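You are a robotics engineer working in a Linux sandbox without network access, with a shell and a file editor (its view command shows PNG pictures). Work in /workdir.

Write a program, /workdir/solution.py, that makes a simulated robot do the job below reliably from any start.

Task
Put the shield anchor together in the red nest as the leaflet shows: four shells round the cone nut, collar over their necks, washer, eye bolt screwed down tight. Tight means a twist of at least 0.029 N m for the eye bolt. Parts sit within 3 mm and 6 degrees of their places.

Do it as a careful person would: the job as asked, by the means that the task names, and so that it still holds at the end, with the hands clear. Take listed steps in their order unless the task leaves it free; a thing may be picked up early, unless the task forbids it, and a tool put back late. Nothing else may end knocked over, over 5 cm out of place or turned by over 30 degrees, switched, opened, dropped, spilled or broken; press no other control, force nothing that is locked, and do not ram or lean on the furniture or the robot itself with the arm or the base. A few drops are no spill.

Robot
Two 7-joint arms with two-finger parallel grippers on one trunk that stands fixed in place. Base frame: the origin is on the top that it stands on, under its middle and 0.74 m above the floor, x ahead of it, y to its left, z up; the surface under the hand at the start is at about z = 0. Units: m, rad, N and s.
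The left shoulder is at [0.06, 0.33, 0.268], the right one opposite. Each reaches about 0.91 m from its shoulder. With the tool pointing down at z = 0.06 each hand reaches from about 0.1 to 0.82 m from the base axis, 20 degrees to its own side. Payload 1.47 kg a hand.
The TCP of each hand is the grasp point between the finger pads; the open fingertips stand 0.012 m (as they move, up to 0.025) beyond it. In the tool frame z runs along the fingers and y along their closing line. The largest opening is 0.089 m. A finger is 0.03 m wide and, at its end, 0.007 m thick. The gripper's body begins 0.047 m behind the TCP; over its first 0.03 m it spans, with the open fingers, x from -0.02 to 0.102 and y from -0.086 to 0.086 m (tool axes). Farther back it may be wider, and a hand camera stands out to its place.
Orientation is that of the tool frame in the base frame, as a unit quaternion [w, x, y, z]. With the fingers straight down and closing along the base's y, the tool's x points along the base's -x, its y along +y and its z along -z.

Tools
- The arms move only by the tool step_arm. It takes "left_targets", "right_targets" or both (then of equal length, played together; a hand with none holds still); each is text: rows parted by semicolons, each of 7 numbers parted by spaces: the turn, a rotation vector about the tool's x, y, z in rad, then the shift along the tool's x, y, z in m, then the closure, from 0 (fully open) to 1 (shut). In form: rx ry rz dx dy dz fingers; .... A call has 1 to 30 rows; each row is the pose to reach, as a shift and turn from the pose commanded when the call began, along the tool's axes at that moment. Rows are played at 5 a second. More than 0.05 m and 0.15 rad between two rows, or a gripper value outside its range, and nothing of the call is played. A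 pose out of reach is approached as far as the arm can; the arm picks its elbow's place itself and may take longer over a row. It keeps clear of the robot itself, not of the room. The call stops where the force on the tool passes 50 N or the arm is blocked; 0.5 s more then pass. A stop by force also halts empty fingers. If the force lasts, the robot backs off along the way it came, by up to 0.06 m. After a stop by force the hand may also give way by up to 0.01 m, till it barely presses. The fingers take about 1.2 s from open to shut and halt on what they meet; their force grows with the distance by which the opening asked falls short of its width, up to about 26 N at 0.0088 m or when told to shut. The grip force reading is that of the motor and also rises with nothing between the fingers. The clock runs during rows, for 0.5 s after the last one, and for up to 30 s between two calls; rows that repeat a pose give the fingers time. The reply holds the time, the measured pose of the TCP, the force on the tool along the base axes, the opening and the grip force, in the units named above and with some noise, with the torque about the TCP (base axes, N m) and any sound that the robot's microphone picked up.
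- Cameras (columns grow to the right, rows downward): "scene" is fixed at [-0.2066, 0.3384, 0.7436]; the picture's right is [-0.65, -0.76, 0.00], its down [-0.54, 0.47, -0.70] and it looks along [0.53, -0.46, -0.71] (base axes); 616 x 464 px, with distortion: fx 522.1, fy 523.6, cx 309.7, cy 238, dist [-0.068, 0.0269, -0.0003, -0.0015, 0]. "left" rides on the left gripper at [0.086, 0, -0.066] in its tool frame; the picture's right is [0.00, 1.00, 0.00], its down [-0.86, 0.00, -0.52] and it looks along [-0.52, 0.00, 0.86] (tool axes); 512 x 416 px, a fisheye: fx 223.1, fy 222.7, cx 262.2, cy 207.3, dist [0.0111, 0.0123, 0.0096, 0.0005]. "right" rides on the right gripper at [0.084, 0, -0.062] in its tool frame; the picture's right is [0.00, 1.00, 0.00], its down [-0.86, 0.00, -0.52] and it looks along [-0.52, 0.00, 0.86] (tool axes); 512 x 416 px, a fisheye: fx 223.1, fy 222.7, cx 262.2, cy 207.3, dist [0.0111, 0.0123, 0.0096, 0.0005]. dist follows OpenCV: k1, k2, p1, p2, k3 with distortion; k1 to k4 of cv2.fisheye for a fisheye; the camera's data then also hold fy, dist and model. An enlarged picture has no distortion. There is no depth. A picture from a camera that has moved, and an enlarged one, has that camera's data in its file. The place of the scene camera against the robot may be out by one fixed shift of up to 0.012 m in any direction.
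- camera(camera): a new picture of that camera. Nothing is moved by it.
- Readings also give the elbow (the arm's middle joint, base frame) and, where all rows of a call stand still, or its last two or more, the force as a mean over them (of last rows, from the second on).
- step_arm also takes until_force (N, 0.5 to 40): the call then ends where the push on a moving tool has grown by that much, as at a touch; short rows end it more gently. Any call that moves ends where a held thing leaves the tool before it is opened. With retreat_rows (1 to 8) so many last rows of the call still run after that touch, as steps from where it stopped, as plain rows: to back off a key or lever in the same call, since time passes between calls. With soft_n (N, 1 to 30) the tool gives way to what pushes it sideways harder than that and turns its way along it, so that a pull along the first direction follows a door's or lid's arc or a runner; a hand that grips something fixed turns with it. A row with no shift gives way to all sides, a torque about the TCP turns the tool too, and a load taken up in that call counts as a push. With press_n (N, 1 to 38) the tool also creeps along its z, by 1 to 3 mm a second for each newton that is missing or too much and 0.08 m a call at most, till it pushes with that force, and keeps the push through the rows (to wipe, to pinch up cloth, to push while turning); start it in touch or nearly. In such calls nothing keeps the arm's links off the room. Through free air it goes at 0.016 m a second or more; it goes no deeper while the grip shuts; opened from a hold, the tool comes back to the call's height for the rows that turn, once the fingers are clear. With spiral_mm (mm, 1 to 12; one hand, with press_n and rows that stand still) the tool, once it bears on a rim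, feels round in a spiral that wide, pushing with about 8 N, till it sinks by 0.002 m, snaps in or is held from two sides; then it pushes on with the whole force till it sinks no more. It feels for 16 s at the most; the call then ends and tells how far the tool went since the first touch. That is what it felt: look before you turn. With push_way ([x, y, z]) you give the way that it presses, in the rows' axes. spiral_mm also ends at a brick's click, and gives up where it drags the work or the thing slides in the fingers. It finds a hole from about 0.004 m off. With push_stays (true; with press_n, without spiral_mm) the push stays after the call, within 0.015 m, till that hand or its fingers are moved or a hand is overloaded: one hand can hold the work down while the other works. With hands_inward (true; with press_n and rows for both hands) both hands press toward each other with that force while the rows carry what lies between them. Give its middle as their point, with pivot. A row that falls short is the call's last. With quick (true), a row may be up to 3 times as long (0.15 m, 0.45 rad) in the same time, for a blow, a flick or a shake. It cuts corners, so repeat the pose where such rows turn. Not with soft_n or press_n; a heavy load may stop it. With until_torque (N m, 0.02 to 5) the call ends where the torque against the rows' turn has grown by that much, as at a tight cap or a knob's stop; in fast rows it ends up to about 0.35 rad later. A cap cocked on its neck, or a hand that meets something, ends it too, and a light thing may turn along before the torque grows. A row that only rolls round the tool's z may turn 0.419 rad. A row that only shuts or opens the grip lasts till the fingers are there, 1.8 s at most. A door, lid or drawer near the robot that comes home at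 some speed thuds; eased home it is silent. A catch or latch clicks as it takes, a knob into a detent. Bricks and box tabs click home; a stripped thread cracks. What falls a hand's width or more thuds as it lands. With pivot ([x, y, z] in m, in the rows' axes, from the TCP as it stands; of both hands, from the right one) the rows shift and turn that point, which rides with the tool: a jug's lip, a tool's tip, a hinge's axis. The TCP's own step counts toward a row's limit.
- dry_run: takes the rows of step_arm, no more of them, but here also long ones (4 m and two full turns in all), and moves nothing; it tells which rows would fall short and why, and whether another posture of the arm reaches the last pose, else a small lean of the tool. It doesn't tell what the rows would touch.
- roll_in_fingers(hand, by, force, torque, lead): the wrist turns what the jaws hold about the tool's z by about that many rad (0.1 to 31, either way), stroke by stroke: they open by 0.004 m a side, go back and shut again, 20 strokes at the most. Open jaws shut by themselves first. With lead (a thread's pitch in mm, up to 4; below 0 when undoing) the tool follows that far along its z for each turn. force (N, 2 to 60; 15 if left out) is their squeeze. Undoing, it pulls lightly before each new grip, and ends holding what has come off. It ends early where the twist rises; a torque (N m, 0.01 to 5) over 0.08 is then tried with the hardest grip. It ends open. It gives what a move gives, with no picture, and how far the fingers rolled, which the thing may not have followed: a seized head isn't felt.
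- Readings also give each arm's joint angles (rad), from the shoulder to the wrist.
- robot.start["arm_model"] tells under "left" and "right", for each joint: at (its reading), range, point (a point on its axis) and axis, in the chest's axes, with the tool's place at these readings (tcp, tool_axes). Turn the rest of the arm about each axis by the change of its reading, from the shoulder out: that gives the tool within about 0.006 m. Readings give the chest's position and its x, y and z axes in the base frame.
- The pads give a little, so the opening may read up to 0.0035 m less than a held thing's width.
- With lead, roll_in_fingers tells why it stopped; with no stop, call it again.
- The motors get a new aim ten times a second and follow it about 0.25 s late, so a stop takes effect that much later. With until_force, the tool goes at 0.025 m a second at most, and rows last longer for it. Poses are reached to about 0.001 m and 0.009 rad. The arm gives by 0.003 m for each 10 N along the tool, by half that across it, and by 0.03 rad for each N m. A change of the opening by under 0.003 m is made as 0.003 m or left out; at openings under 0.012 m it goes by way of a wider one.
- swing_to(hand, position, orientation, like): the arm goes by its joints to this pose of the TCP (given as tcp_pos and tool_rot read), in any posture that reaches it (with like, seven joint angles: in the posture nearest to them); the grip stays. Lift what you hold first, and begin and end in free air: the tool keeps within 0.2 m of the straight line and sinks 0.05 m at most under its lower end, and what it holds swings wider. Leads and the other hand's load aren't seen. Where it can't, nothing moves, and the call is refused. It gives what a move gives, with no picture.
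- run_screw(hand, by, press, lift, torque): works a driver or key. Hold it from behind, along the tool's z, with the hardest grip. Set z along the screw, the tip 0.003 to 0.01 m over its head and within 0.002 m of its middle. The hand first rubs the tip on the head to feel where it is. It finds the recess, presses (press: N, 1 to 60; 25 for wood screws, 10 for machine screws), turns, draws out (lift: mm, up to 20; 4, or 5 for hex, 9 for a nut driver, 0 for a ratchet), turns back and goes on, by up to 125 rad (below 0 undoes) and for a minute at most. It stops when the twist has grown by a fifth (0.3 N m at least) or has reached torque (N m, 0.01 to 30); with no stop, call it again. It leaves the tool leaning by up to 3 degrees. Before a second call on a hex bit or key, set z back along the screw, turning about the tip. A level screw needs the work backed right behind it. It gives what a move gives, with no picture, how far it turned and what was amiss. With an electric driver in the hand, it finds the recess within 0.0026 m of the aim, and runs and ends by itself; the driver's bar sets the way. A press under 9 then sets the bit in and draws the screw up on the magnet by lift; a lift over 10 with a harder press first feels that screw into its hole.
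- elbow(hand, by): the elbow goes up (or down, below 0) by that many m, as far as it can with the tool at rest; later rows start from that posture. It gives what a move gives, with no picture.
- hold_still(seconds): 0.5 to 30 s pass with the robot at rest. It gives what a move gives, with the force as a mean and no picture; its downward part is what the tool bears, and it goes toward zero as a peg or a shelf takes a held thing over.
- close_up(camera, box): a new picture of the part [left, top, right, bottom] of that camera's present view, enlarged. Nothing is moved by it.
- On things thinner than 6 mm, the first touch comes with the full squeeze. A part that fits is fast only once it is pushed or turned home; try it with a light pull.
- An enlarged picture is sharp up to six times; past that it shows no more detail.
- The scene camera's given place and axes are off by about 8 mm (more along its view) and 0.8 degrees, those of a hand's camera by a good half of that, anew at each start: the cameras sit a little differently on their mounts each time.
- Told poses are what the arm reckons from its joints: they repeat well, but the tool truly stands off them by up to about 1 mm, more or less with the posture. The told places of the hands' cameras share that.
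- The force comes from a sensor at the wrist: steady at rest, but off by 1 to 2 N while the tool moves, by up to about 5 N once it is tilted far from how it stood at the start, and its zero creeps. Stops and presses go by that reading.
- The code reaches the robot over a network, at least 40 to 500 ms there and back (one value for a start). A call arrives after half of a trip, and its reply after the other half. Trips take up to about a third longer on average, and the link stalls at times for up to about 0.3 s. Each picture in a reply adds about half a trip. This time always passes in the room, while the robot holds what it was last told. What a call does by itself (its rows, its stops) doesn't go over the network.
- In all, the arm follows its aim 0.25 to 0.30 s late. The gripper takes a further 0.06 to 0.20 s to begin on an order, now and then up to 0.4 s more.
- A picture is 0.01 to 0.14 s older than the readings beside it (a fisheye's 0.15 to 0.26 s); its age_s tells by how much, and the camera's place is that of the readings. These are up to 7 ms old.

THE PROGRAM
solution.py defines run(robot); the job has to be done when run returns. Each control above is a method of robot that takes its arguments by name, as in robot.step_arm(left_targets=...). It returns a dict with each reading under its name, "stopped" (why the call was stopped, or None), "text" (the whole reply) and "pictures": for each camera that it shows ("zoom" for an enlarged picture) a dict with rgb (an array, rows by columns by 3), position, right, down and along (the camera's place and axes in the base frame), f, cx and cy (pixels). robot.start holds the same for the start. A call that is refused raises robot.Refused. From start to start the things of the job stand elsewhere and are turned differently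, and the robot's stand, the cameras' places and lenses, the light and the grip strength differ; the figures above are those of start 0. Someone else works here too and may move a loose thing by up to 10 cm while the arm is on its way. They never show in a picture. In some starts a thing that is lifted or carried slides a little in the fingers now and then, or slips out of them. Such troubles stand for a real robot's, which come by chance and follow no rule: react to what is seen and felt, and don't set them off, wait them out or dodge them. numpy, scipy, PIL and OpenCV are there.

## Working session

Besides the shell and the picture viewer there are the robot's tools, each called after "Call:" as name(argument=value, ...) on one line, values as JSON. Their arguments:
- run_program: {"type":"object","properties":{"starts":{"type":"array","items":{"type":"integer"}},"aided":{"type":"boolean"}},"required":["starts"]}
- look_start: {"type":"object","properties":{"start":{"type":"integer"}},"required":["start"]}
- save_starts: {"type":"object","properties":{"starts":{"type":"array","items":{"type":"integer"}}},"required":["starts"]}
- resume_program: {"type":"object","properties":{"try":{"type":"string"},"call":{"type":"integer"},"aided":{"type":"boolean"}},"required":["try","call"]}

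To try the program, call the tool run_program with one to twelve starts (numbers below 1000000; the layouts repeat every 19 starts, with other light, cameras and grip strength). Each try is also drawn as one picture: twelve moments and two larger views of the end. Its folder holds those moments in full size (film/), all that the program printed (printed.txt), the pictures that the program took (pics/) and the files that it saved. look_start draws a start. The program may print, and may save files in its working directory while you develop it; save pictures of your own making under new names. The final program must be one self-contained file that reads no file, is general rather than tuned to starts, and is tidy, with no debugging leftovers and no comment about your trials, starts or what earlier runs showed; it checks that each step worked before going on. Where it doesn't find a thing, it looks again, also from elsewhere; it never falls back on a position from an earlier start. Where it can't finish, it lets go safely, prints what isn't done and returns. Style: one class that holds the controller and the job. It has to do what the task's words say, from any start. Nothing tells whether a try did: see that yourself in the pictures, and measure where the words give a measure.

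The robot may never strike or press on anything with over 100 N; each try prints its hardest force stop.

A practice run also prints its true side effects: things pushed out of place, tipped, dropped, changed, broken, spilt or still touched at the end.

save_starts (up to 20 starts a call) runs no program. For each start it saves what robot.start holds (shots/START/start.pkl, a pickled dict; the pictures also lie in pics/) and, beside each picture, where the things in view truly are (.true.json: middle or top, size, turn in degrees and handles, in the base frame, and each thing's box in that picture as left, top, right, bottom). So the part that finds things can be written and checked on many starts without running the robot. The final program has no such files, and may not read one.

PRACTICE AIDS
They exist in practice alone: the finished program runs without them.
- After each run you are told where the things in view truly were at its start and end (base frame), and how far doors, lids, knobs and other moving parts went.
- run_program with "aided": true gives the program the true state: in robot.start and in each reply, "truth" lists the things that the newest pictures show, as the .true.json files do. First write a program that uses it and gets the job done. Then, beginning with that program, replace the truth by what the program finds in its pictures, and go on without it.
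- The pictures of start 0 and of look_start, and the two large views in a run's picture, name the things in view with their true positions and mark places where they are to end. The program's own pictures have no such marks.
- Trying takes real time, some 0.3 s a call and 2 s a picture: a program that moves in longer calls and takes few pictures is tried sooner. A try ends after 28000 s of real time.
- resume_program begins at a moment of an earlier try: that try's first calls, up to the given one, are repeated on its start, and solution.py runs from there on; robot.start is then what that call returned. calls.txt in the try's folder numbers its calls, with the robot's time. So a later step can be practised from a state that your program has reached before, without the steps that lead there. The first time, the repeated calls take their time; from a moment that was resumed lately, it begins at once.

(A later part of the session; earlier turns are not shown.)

Call:
run_program(starts=[0,5,18], aided=true)

```text
start 0: the program ran to its end; ended at 99 s after 71 calls; force stops 0; side effects: none; picture: runs/015_start0/film.png
truly, at the start (base frame, m): cone nut middle [0.356, 0.028, 0.018], turned 122.0 degrees; shield shell middle [0.215, 0.192, 0.06], turned 153.0 degrees; shield shell middle [0.186, 0.135, 0.06], turned 153.0 degrees; shield shell middle [0.275, 0.161, 0.06], turned 153.0 degrees; shield shell middle [0.246, 0.104, 0.06], turned 153.0 degrees; shield collar middle [0.273, -0.291, 0.006], turned 164.0 degrees; thick washer middle [0.188, -0.175, 0.025], turned -109.0 degrees; eye bolt middle [0.338, -0.046, 0.018], turned -61.0 degrees; shield anchor leaflet middle [0.542, -0.075, 0.133], turned -88.0 degrees; shell holder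 middle [0.23, 0.148, 0.019], turned -117.0 degrees; eye bolt holder middle [0.233, -0.154, 0.029], turned -109.0 degrees
truly, at the end (base frame, m): cone nut middle [0.356, 0.028, 0.018], turned 122.0 degrees; shield shell middle [0.215, 0.192, 0.06], turned 153.0 degrees; shield shell middle [0.186, 0.135, 0.06], turned 153.0 degrees; shield shell middle [0.275, 0.161, 0.06], turned 153.0 degrees; shield shell middle [0.246, 0.104, 0.06], turned 153.0 degrees; shield collar middle [0.273, -0.291, 0.006], turned 164.0 degrees; thick washer middle [0.188, -0.175, 0.025], turned -109.0 degrees; eye bolt middle [0.338, -0.046, 0.018], turned -61.0 degrees; eye bolt holder middle [0.233, -0.154, 0.029], turned -109.0 degrees; shell holder middle [0.23, 0.148, 0.019], turned -117.0 degrees; shield anchor leaflet middle [0.542, -0.075, 0.133], turned -88.0 degrees
  1.41  -2.403] [0.0459, -0.4051, 0.5563]
8.6 right [ 289. -300.  330.] rho 1.76 [ 0.585 -0.906 -0.262  2.426 -0.209  1.6   -1.47 ] [-0.0989, -0.451, 0.4889]
12.7 left [260. 170. 311.] rho 0.67 [-0.197 -0.965  0.531  2.417  0.431  1.618  0.145] [-0.1461, 0.2621, 0.472]
16.3 left [280. 300. 300.] rho 1.71 [-0.78  -1.126  0.503  2.506  0.457  1.695  1.089] [-0.0962, 0.1398, 0.4359]
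28.1 right [ 260. -170.  311.] rho -0.67 [ 0.124 -0.848  0.356  2.435  0.265  1.525  0.356] [-0.1281, -0.3349, 0.4991]
31.8 right [ 280. -300.  300.] rho -1.71 [-0.433 -0.991  0.34   2.527  0.284  1.581  1.33 ] [-0.1301, -0.223, 0.4702]
nest [264.  -8.  20.]
43.1 left [263.  -9. 240.] rho 2.30 [-0.579 -1.098  1.121  2.183  0.927  1.627  1.522] [-0.1241, 0.1529, 0.422]
44.4 left [264.  -7. 170.] rho 2.30 [-0.538 -1.079  1.265  2.323  1.018  1.44   1.51 ] [-0.1301, 0.1591, 0.4209]
48.0 left [254. -58. 230.] rho 0.88 [-0.461 -0.726  1.285  2.114  0.712  1.346  0.318] [-0.082, 0.2031, 0.4972]
50.1 left [275.  42. 230.] rho 0.70 [-0.321 -0.806  1.005  2.353  0.674  1.358  0.115] [-0.108, 0.2269, 0.4909]
53.9 left [264.  -9. 170.] rho -0.80 [-0.129 -0.393  1.101  2.386  0.424  0.983 -1.141] [-0.0229, 0.2718, 0.5481]
57.5 left [264.  -8. 170.] rho -2.30 [ 0.166 -0.262  0.831  2.402  0.244  0.93  -2.489] [0.0119, 0.2992, 0.56]
59.3 left [263.  -8. 260.] rho -2.30 [ 0.176 -0.382  0.752  2.218  0.269  1.222 -2.532] [-0.0191, 0.3081, 0.5539]
69.2 left [280. 300. 301.] rho 1.71 [-1.004 -1.246  0.578  2.482  0.557  1.806  0.92 ] [-0.0571, 0.0921, 0.403]
72.0 right [264.  -8. 240.] rho -2.30 [-0.293 -0.738  1.051  2.274  0.639  1.344  1.745] [-0.097, -0.2349, 0.5022]
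73.3 right [264.  -8. 170.] rho -2.30 [-0.335 -0.716  1.204  2.405  0.74   1.155  1.714] [-0.092, -0.2251, 0.5021]
77.0 right [274. -57. 231.] rho -0.70 [ 0.033 -0.588  0.75   2.419  0.414  1.208  0.33 ] [-0.0722, -0.299, 0.533]
79.1 right [254.  41. 230.] rho -0.88 [-0.075 -0.365  1.059  2.201  0.344  1.152  0.602] [-0.0171, -0.278, 0.5512]
82.7 right [264.  -8. 170.] rho 0.80 [ 0.267 -0.291  0.712  2.447  0.239  0.934 -0.991] [0.0062, -0.3091, 0.5599]
86.4 right [264.  -7. 169.] rho 2.30 [ 0.503 -0.246  0.489  2.445  0.147  0.918 -2.416] [0.0251, -0.3213, 0.564]
88.2 right [264.  -8. 260.] rho 2.30 [ 0.466 -0.367  0.476  2.272  0.178  1.201 -2.463] [-0.0061, -0.3359, 0.558]
98.0 right [ 280. -300.  300.] rho -1.71 [-0.848 -1.164  0.531  2.503  0.49   1.723  1.03 ] [-0.0859, -0.124, 0.4249]
robot time 98.0 real 113.97769570350647

start 5: the program ran to its end; ended at 95 s after 71 calls; force stops 0; side effects: none; picture: runs/015_start5/film.png
truly, at the start (base frame, m): cone nut middle [0.322, -0.385, 0.011], turned 117.0 degrees; shield shell middle [0.359, 0.106, 0.06], turned -170.0 degrees; shield shell middle [0.369, 0.042, 0.06], turned -170.0 degrees; shield shell middle [0.426, 0.117, 0.06], turned -170.0 degrees; shield shell middle [0.436, 0.054, 0.06], turned -170.0 degrees; shield collar middle [0.236, 0.07, 0.006], turned -127.0 degrees; thick washer middle [0.315, -0.261, 0.025], turned -107.0 degrees; eye bolt middle [0.299, -0.145, 0.018], turned 175.0 degrees; shield anchor leaflet middle [0.611, 0.003, 0.133], turned -93.0 degrees; shell holder middle [0.397, 0.08, 0.019], turned -80.0 degrees; eye bolt holder middle [0.359, -0.239, 0.029], turned -107.0 degrees
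truly, at the end (base frame, m): cone nut middle [0.322, -0.385, 0.011], turned 117.0 degrees; shield shell middle [0.359, 0.106, 0.06], turned -170.0 degrees; shield shell middle [0.369, 0.042, 0.06], turned -170.0 degrees; shield shell middle [0.426, 0.117, 0.06], turned -170.0 degrees; shield shell middle [0.436, 0.054, 0.06], turned -170.0 degrees; shield collar middle [0.236, 0.07, 0.006], turned -127.0 degrees; thick washer middle [0.315, -0.261, 0.025], turned -107.0 degrees; eye bolt middle [0.299, -0.145, 0.018], turned 175.0 degrees; eye bolt holder middle [0.359, -0.239, 0.029], turned -107.0 degrees; shell holder middle [0.397, 0.08, 0.019], turned -80.0 degrees
2.236 -0.506  1.623 -2.429] [0.028, -0.5248, 0.4901]
8.4 right [ 290. -300.  330.] rho 1.76 [ 0.764 -0.946 -0.36   2.412 -0.291  1.641 -1.358] [-0.0781, -0.4881, 0.479]
12.3 left [260. 171. 310.] rho 0.67 [-0.609 -1.203  0.665  2.379  0.634  1.824 -0.152] [-0.1331, 0.156, 0.412]
15.9 left [280. 300. 300.] rho 1.71 [-0.995 -1.241  0.571  2.487  0.557  1.799  0.922] [-0.0592, 0.094, 0.4051]
27.2 right [ 260. -169.  310.] rho -0.67 [ 0.311 -0.805  0.241  2.44   0.176  1.496  0.466] [-0.1111, -0.372, 0.508]
30.8 right [ 280. -301.  300.] rho -1.71 [-0.267 -0.953  0.243  2.534  0.199  1.548  1.447] [-0.1389, -0.263, 0.479]
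nest [318.  -4.  20.]
41.1 left [318.  -4. 240.] rho 2.30 [-0.846 -1.225  1.138  2.086  1.051  1.747  1.47 ] [-0.0821, 0.0979, 0.3881]
42.4 left [318.  -3. 170.] rho 2.30 [-0.778 -1.164  1.306  2.215  1.091  1.525  1.496] [-0.0919, 0.1091, 0.3969]
46.0 left [313. -54. 230.] rho 0.88 [-0.744 -0.841  1.356  2.004  0.826  1.438  0.246] [-0.0608, 0.1491, 0.4719]
48.0 left [323.  46. 230.] rho 0.71 [-0.611 -0.876  1.119  2.262  0.778  1.421  0.058] [-0.0848, 0.171, 0.4729]
51.5 left [318.  -4. 170.] rho -0.80 [-0.541 -0.461  1.361  2.281  0.525  1.033 -1.213] [-0.017, 0.2238, 0.535]
55.0 left [318.  -4. 169.] rho -2.30 [-0.246 -0.206  1.124  2.313  0.237  0.93  -2.484] [0.035, 0.2751, 0.5589]
56.8 left [318.  -4. 261.] rho -2.30 [-0.202 -0.353  0.997  2.126  0.307  1.229 -2.553] [-0.0041, 0.2719, 0.5532]
66.1 left [280. 300. 300.] rho 1.71 [-1.011 -1.244  0.578  2.482  0.56   1.808  0.906] [-0.0561, 0.0921, 0.403]
68.8 right [318.  -4. 239.] rho -2.30 [-0.234 -0.38   1.023  2.194  0.342  1.176  2.018] [-0.0111, -0.2671, 0.5499]
70.1 right [317.  -4. 170.] rho -2.30 [-0.291 -0.267  1.15   2.325  0.302  0.951  2.065] [0.0199, -0.2681, 0.5558]
73.7 right [324. -54. 230.] rho -0.71 [ 0.075 -0.38   0.66   2.334  0.258  1.126  0.487] [-0.013, -0.3028, 0.5549]
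75.7 right [312.  46. 231.] rho -0.88 [ 0.072 -0.084  0.883  2.093  0.077  1.105  0.82 ] [0.066, -0.289, 0.563]
79.2 right [318.  -5. 169.] rho 0.80 [ 0.201 -0.14   0.689  2.337  0.103  0.915 -0.88 ] [0.0532, -0.297, 0.564]
82.8 right [318.  -4. 170.] rho 2.30 [ 0.335 -0.122  0.555  2.332  0.084  0.918 -2.37 ] [0.0588, -0.301, 0.564]
84.5 right [318.  -4. 260.] rho 2.30 [ 0.283 -0.237  0.565  2.157  0.138  1.19  -2.419] [0.027, -0.3101, 0.563]
93.8 right [ 280. -300.  300.] rho -1.71 [-0.874 -1.176  0.538  2.499  0.501  1.737  1.012] [-0.0819, -0.1191, 0.4218]
robot time 93.8 real 107.655916929245

start 18: the program ran to its end; ended at 88 s after 71 calls; force stops 0; side effects: none; picture: runs/015_start18/film.png
truly, at the start (base frame, m): cone nut middle [0.177, -0.307, 0.018], turned 158.0 degrees; shield shell middle [0.253, 0.237, 0.06], turned 157.0 degrees; shield shell middle [0.227, 0.178, 0.06], turned 157.0 degrees; shield shell middle [0.315, 0.21, 0.06], turned 157.0 degrees; shield shell middle [0.29, 0.152, 0.06], turned 157.0 degrees; shield collar middle [0.243, -0.19, 0.006], turned -140.0 degrees; thick washer middle [0.089, -0.204, 0.025], turned -71.0 degrees; eye bolt middle [-0.03, -0.148, 0.018], turned -108.0 degrees; shield anchor leaflet middle [0.44, -0.114, 0.133], turned -88.0 degrees; shell holder middle [0.271, 0.194, 0.019], turned -113.0 degrees; eye bolt holder middle [0.112, -0.16, 0.029], turned -71.0 degrees
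truly, at the end (base frame, m): cone nut middle [0.177, -0.307, 0.018], turned 158.0 degrees; shield shell middle [0.253, 0.237, 0.06], turned 157.0 degrees; shield shell middle [0.227, 0.178, 0.06], turned 157.0 degrees; shield shell middle [0.315, 0.21, 0.06], turned 157.0 degrees; shield shell middle [0.29, 0.152, 0.06], turned 157.0 degrees; shield collar middle [0.243, -0.19, 0.006], turned -140.0 degrees; thick washer middle [0.089, -0.204, 0.025], turned -71.0 degrees; eye bolt middle [-0.03, -0.148, 0.018], turned -108.0 degrees; shell holder middle [0.271, 0.194, 0.019], turned -113.0 degrees; shield anchor leaflet middle [0.44, -0.114, 0.133], turned -88.0 degrees; eye bolt holder middle [0.112, -0.16, 0.029], turned -71.0 degrees
7    2.121 -0.464  1.646 -2.431] [0.0461, -0.5059, 0.5071]
7.7 right [ 290. -300.  330.] rho 1.76 [ 0.777 -0.951 -0.365  2.414 -0.298  1.642 -1.351] [-0.0769, -0.4909, 0.478]
11.5 left [260. 170. 309.] rho 0.67 [ 0.093 -0.859  0.38   2.436  0.281  1.529  0.335] [-0.131, 0.3281, 0.4969]
14.8 left [280. 300. 300.] rho 1.71 [-0.464 -1.     0.354  2.525  0.3    1.59   1.307] [-0.1279, 0.2151, 0.4681]
24.5 right [ 260. -170.  309.] rho -0.67 [ 0.318 -0.805  0.236  2.442  0.173  1.496  0.471] [-0.1111, -0.3729, 0.5082]
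27.8 right [ 281. -300.  301.] rho -1.71 [-0.258 -0.951  0.239  2.532  0.197  1.545  1.445] [-0.1389, -0.2651, 0.48]
nest [162.  -2.  20.]
36.9 left [162.  -2. 239.] rho 2.30 [-0.079 -0.99   0.997  2.351  0.777  1.51   1.595] [-0.1651, 0.268, 0.453]
38.0 left [162.  -2. 170.] rho 2.30 [-0.082 -0.997  1.152  2.48   0.904  1.351  1.557] [-0.17, 0.2631, 0.445]
41.4 left [139. -46. 230.] rho 0.89 [ 0.113 -0.661  1.047  2.293  0.592  1.272  0.386] [-0.103, 0.3031, 0.515]
43.2 left [185.  43. 230.] rho 0.69 [ 0.202 -0.808  0.775  2.505  0.552  1.318  0.171] [-0.1299, 0.3311, 0.4981]
46.5 left [162.  -3. 170.] rho -0.80 [ 0.52  -0.449  0.724  2.543  0.347  0.976 -1.084] [-0.0369, 0.3451, 0.549]
49.9 left [162.  -2. 169.] rho -2.30 [ 0.798 -0.379  0.457  2.557  0.206  0.939 -2.47 ] [-0.0018, 0.36, 0.5578]
51.4 left [162.  -2. 261.] rho -2.30 [ 0.778 -0.483  0.419  2.363  0.204  1.232 -2.485] [-0.022, 0.381, 0.5499]
60.9 left [280. 300. 300.] rho 1.71 [-0.785 -1.131  0.513  2.503  0.456  1.693  1.082] [-0.0959, 0.1379, 0.434]
63.7 right [162.  -1. 239.] rho -2.30 [ 0.117 -0.792  0.916  2.382  0.613  1.363  1.745] [-0.13, -0.31, 0.4962]
64.9 right [163.  -2. 170.] rho -2.30 [ 0.112 -0.747  1.049  2.525  0.703  1.155  1.716] [-0.1239, -0.3049, 0.5009]
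68.2 right [184. -46. 230.] rho -0.69 [ 0.469 -0.674  0.583  2.527  0.368  1.23   0.346] [-0.0851, -0.3711, 0.5242]
69.8 right [140.  43. 230.] rho -0.89 [ 0.433 -0.459  0.824  2.33   0.363  1.155  0.585] [-0.0451, -0.336, 0.546]
73.1 right [162.  -2. 170.] rho 0.80 [ 0.754 -0.401  0.497  2.564  0.23   0.953 -0.988] [-0.0101, -0.3611, 0.556]
76.5 right [162.  -2. 170.] rho 2.30 [ 1.012 -0.367  0.246  2.569  0.113  0.932 -2.391] [0.019, -0.372, 0.56]
78.0 right [162.  -2. 260.] rho 2.30 [ 0.986 -0.473  0.243  2.386  0.115  1.211 -2.409] [0.001, -0.397, 0.552]
87.4 right [ 280. -300.  301.] rho -1.71 [-0.569 -1.04   0.412  2.519  0.353  1.62   1.237] [-0.121, -0.189, 0.458]
robot time 87.4 real 109.5478584766388
```

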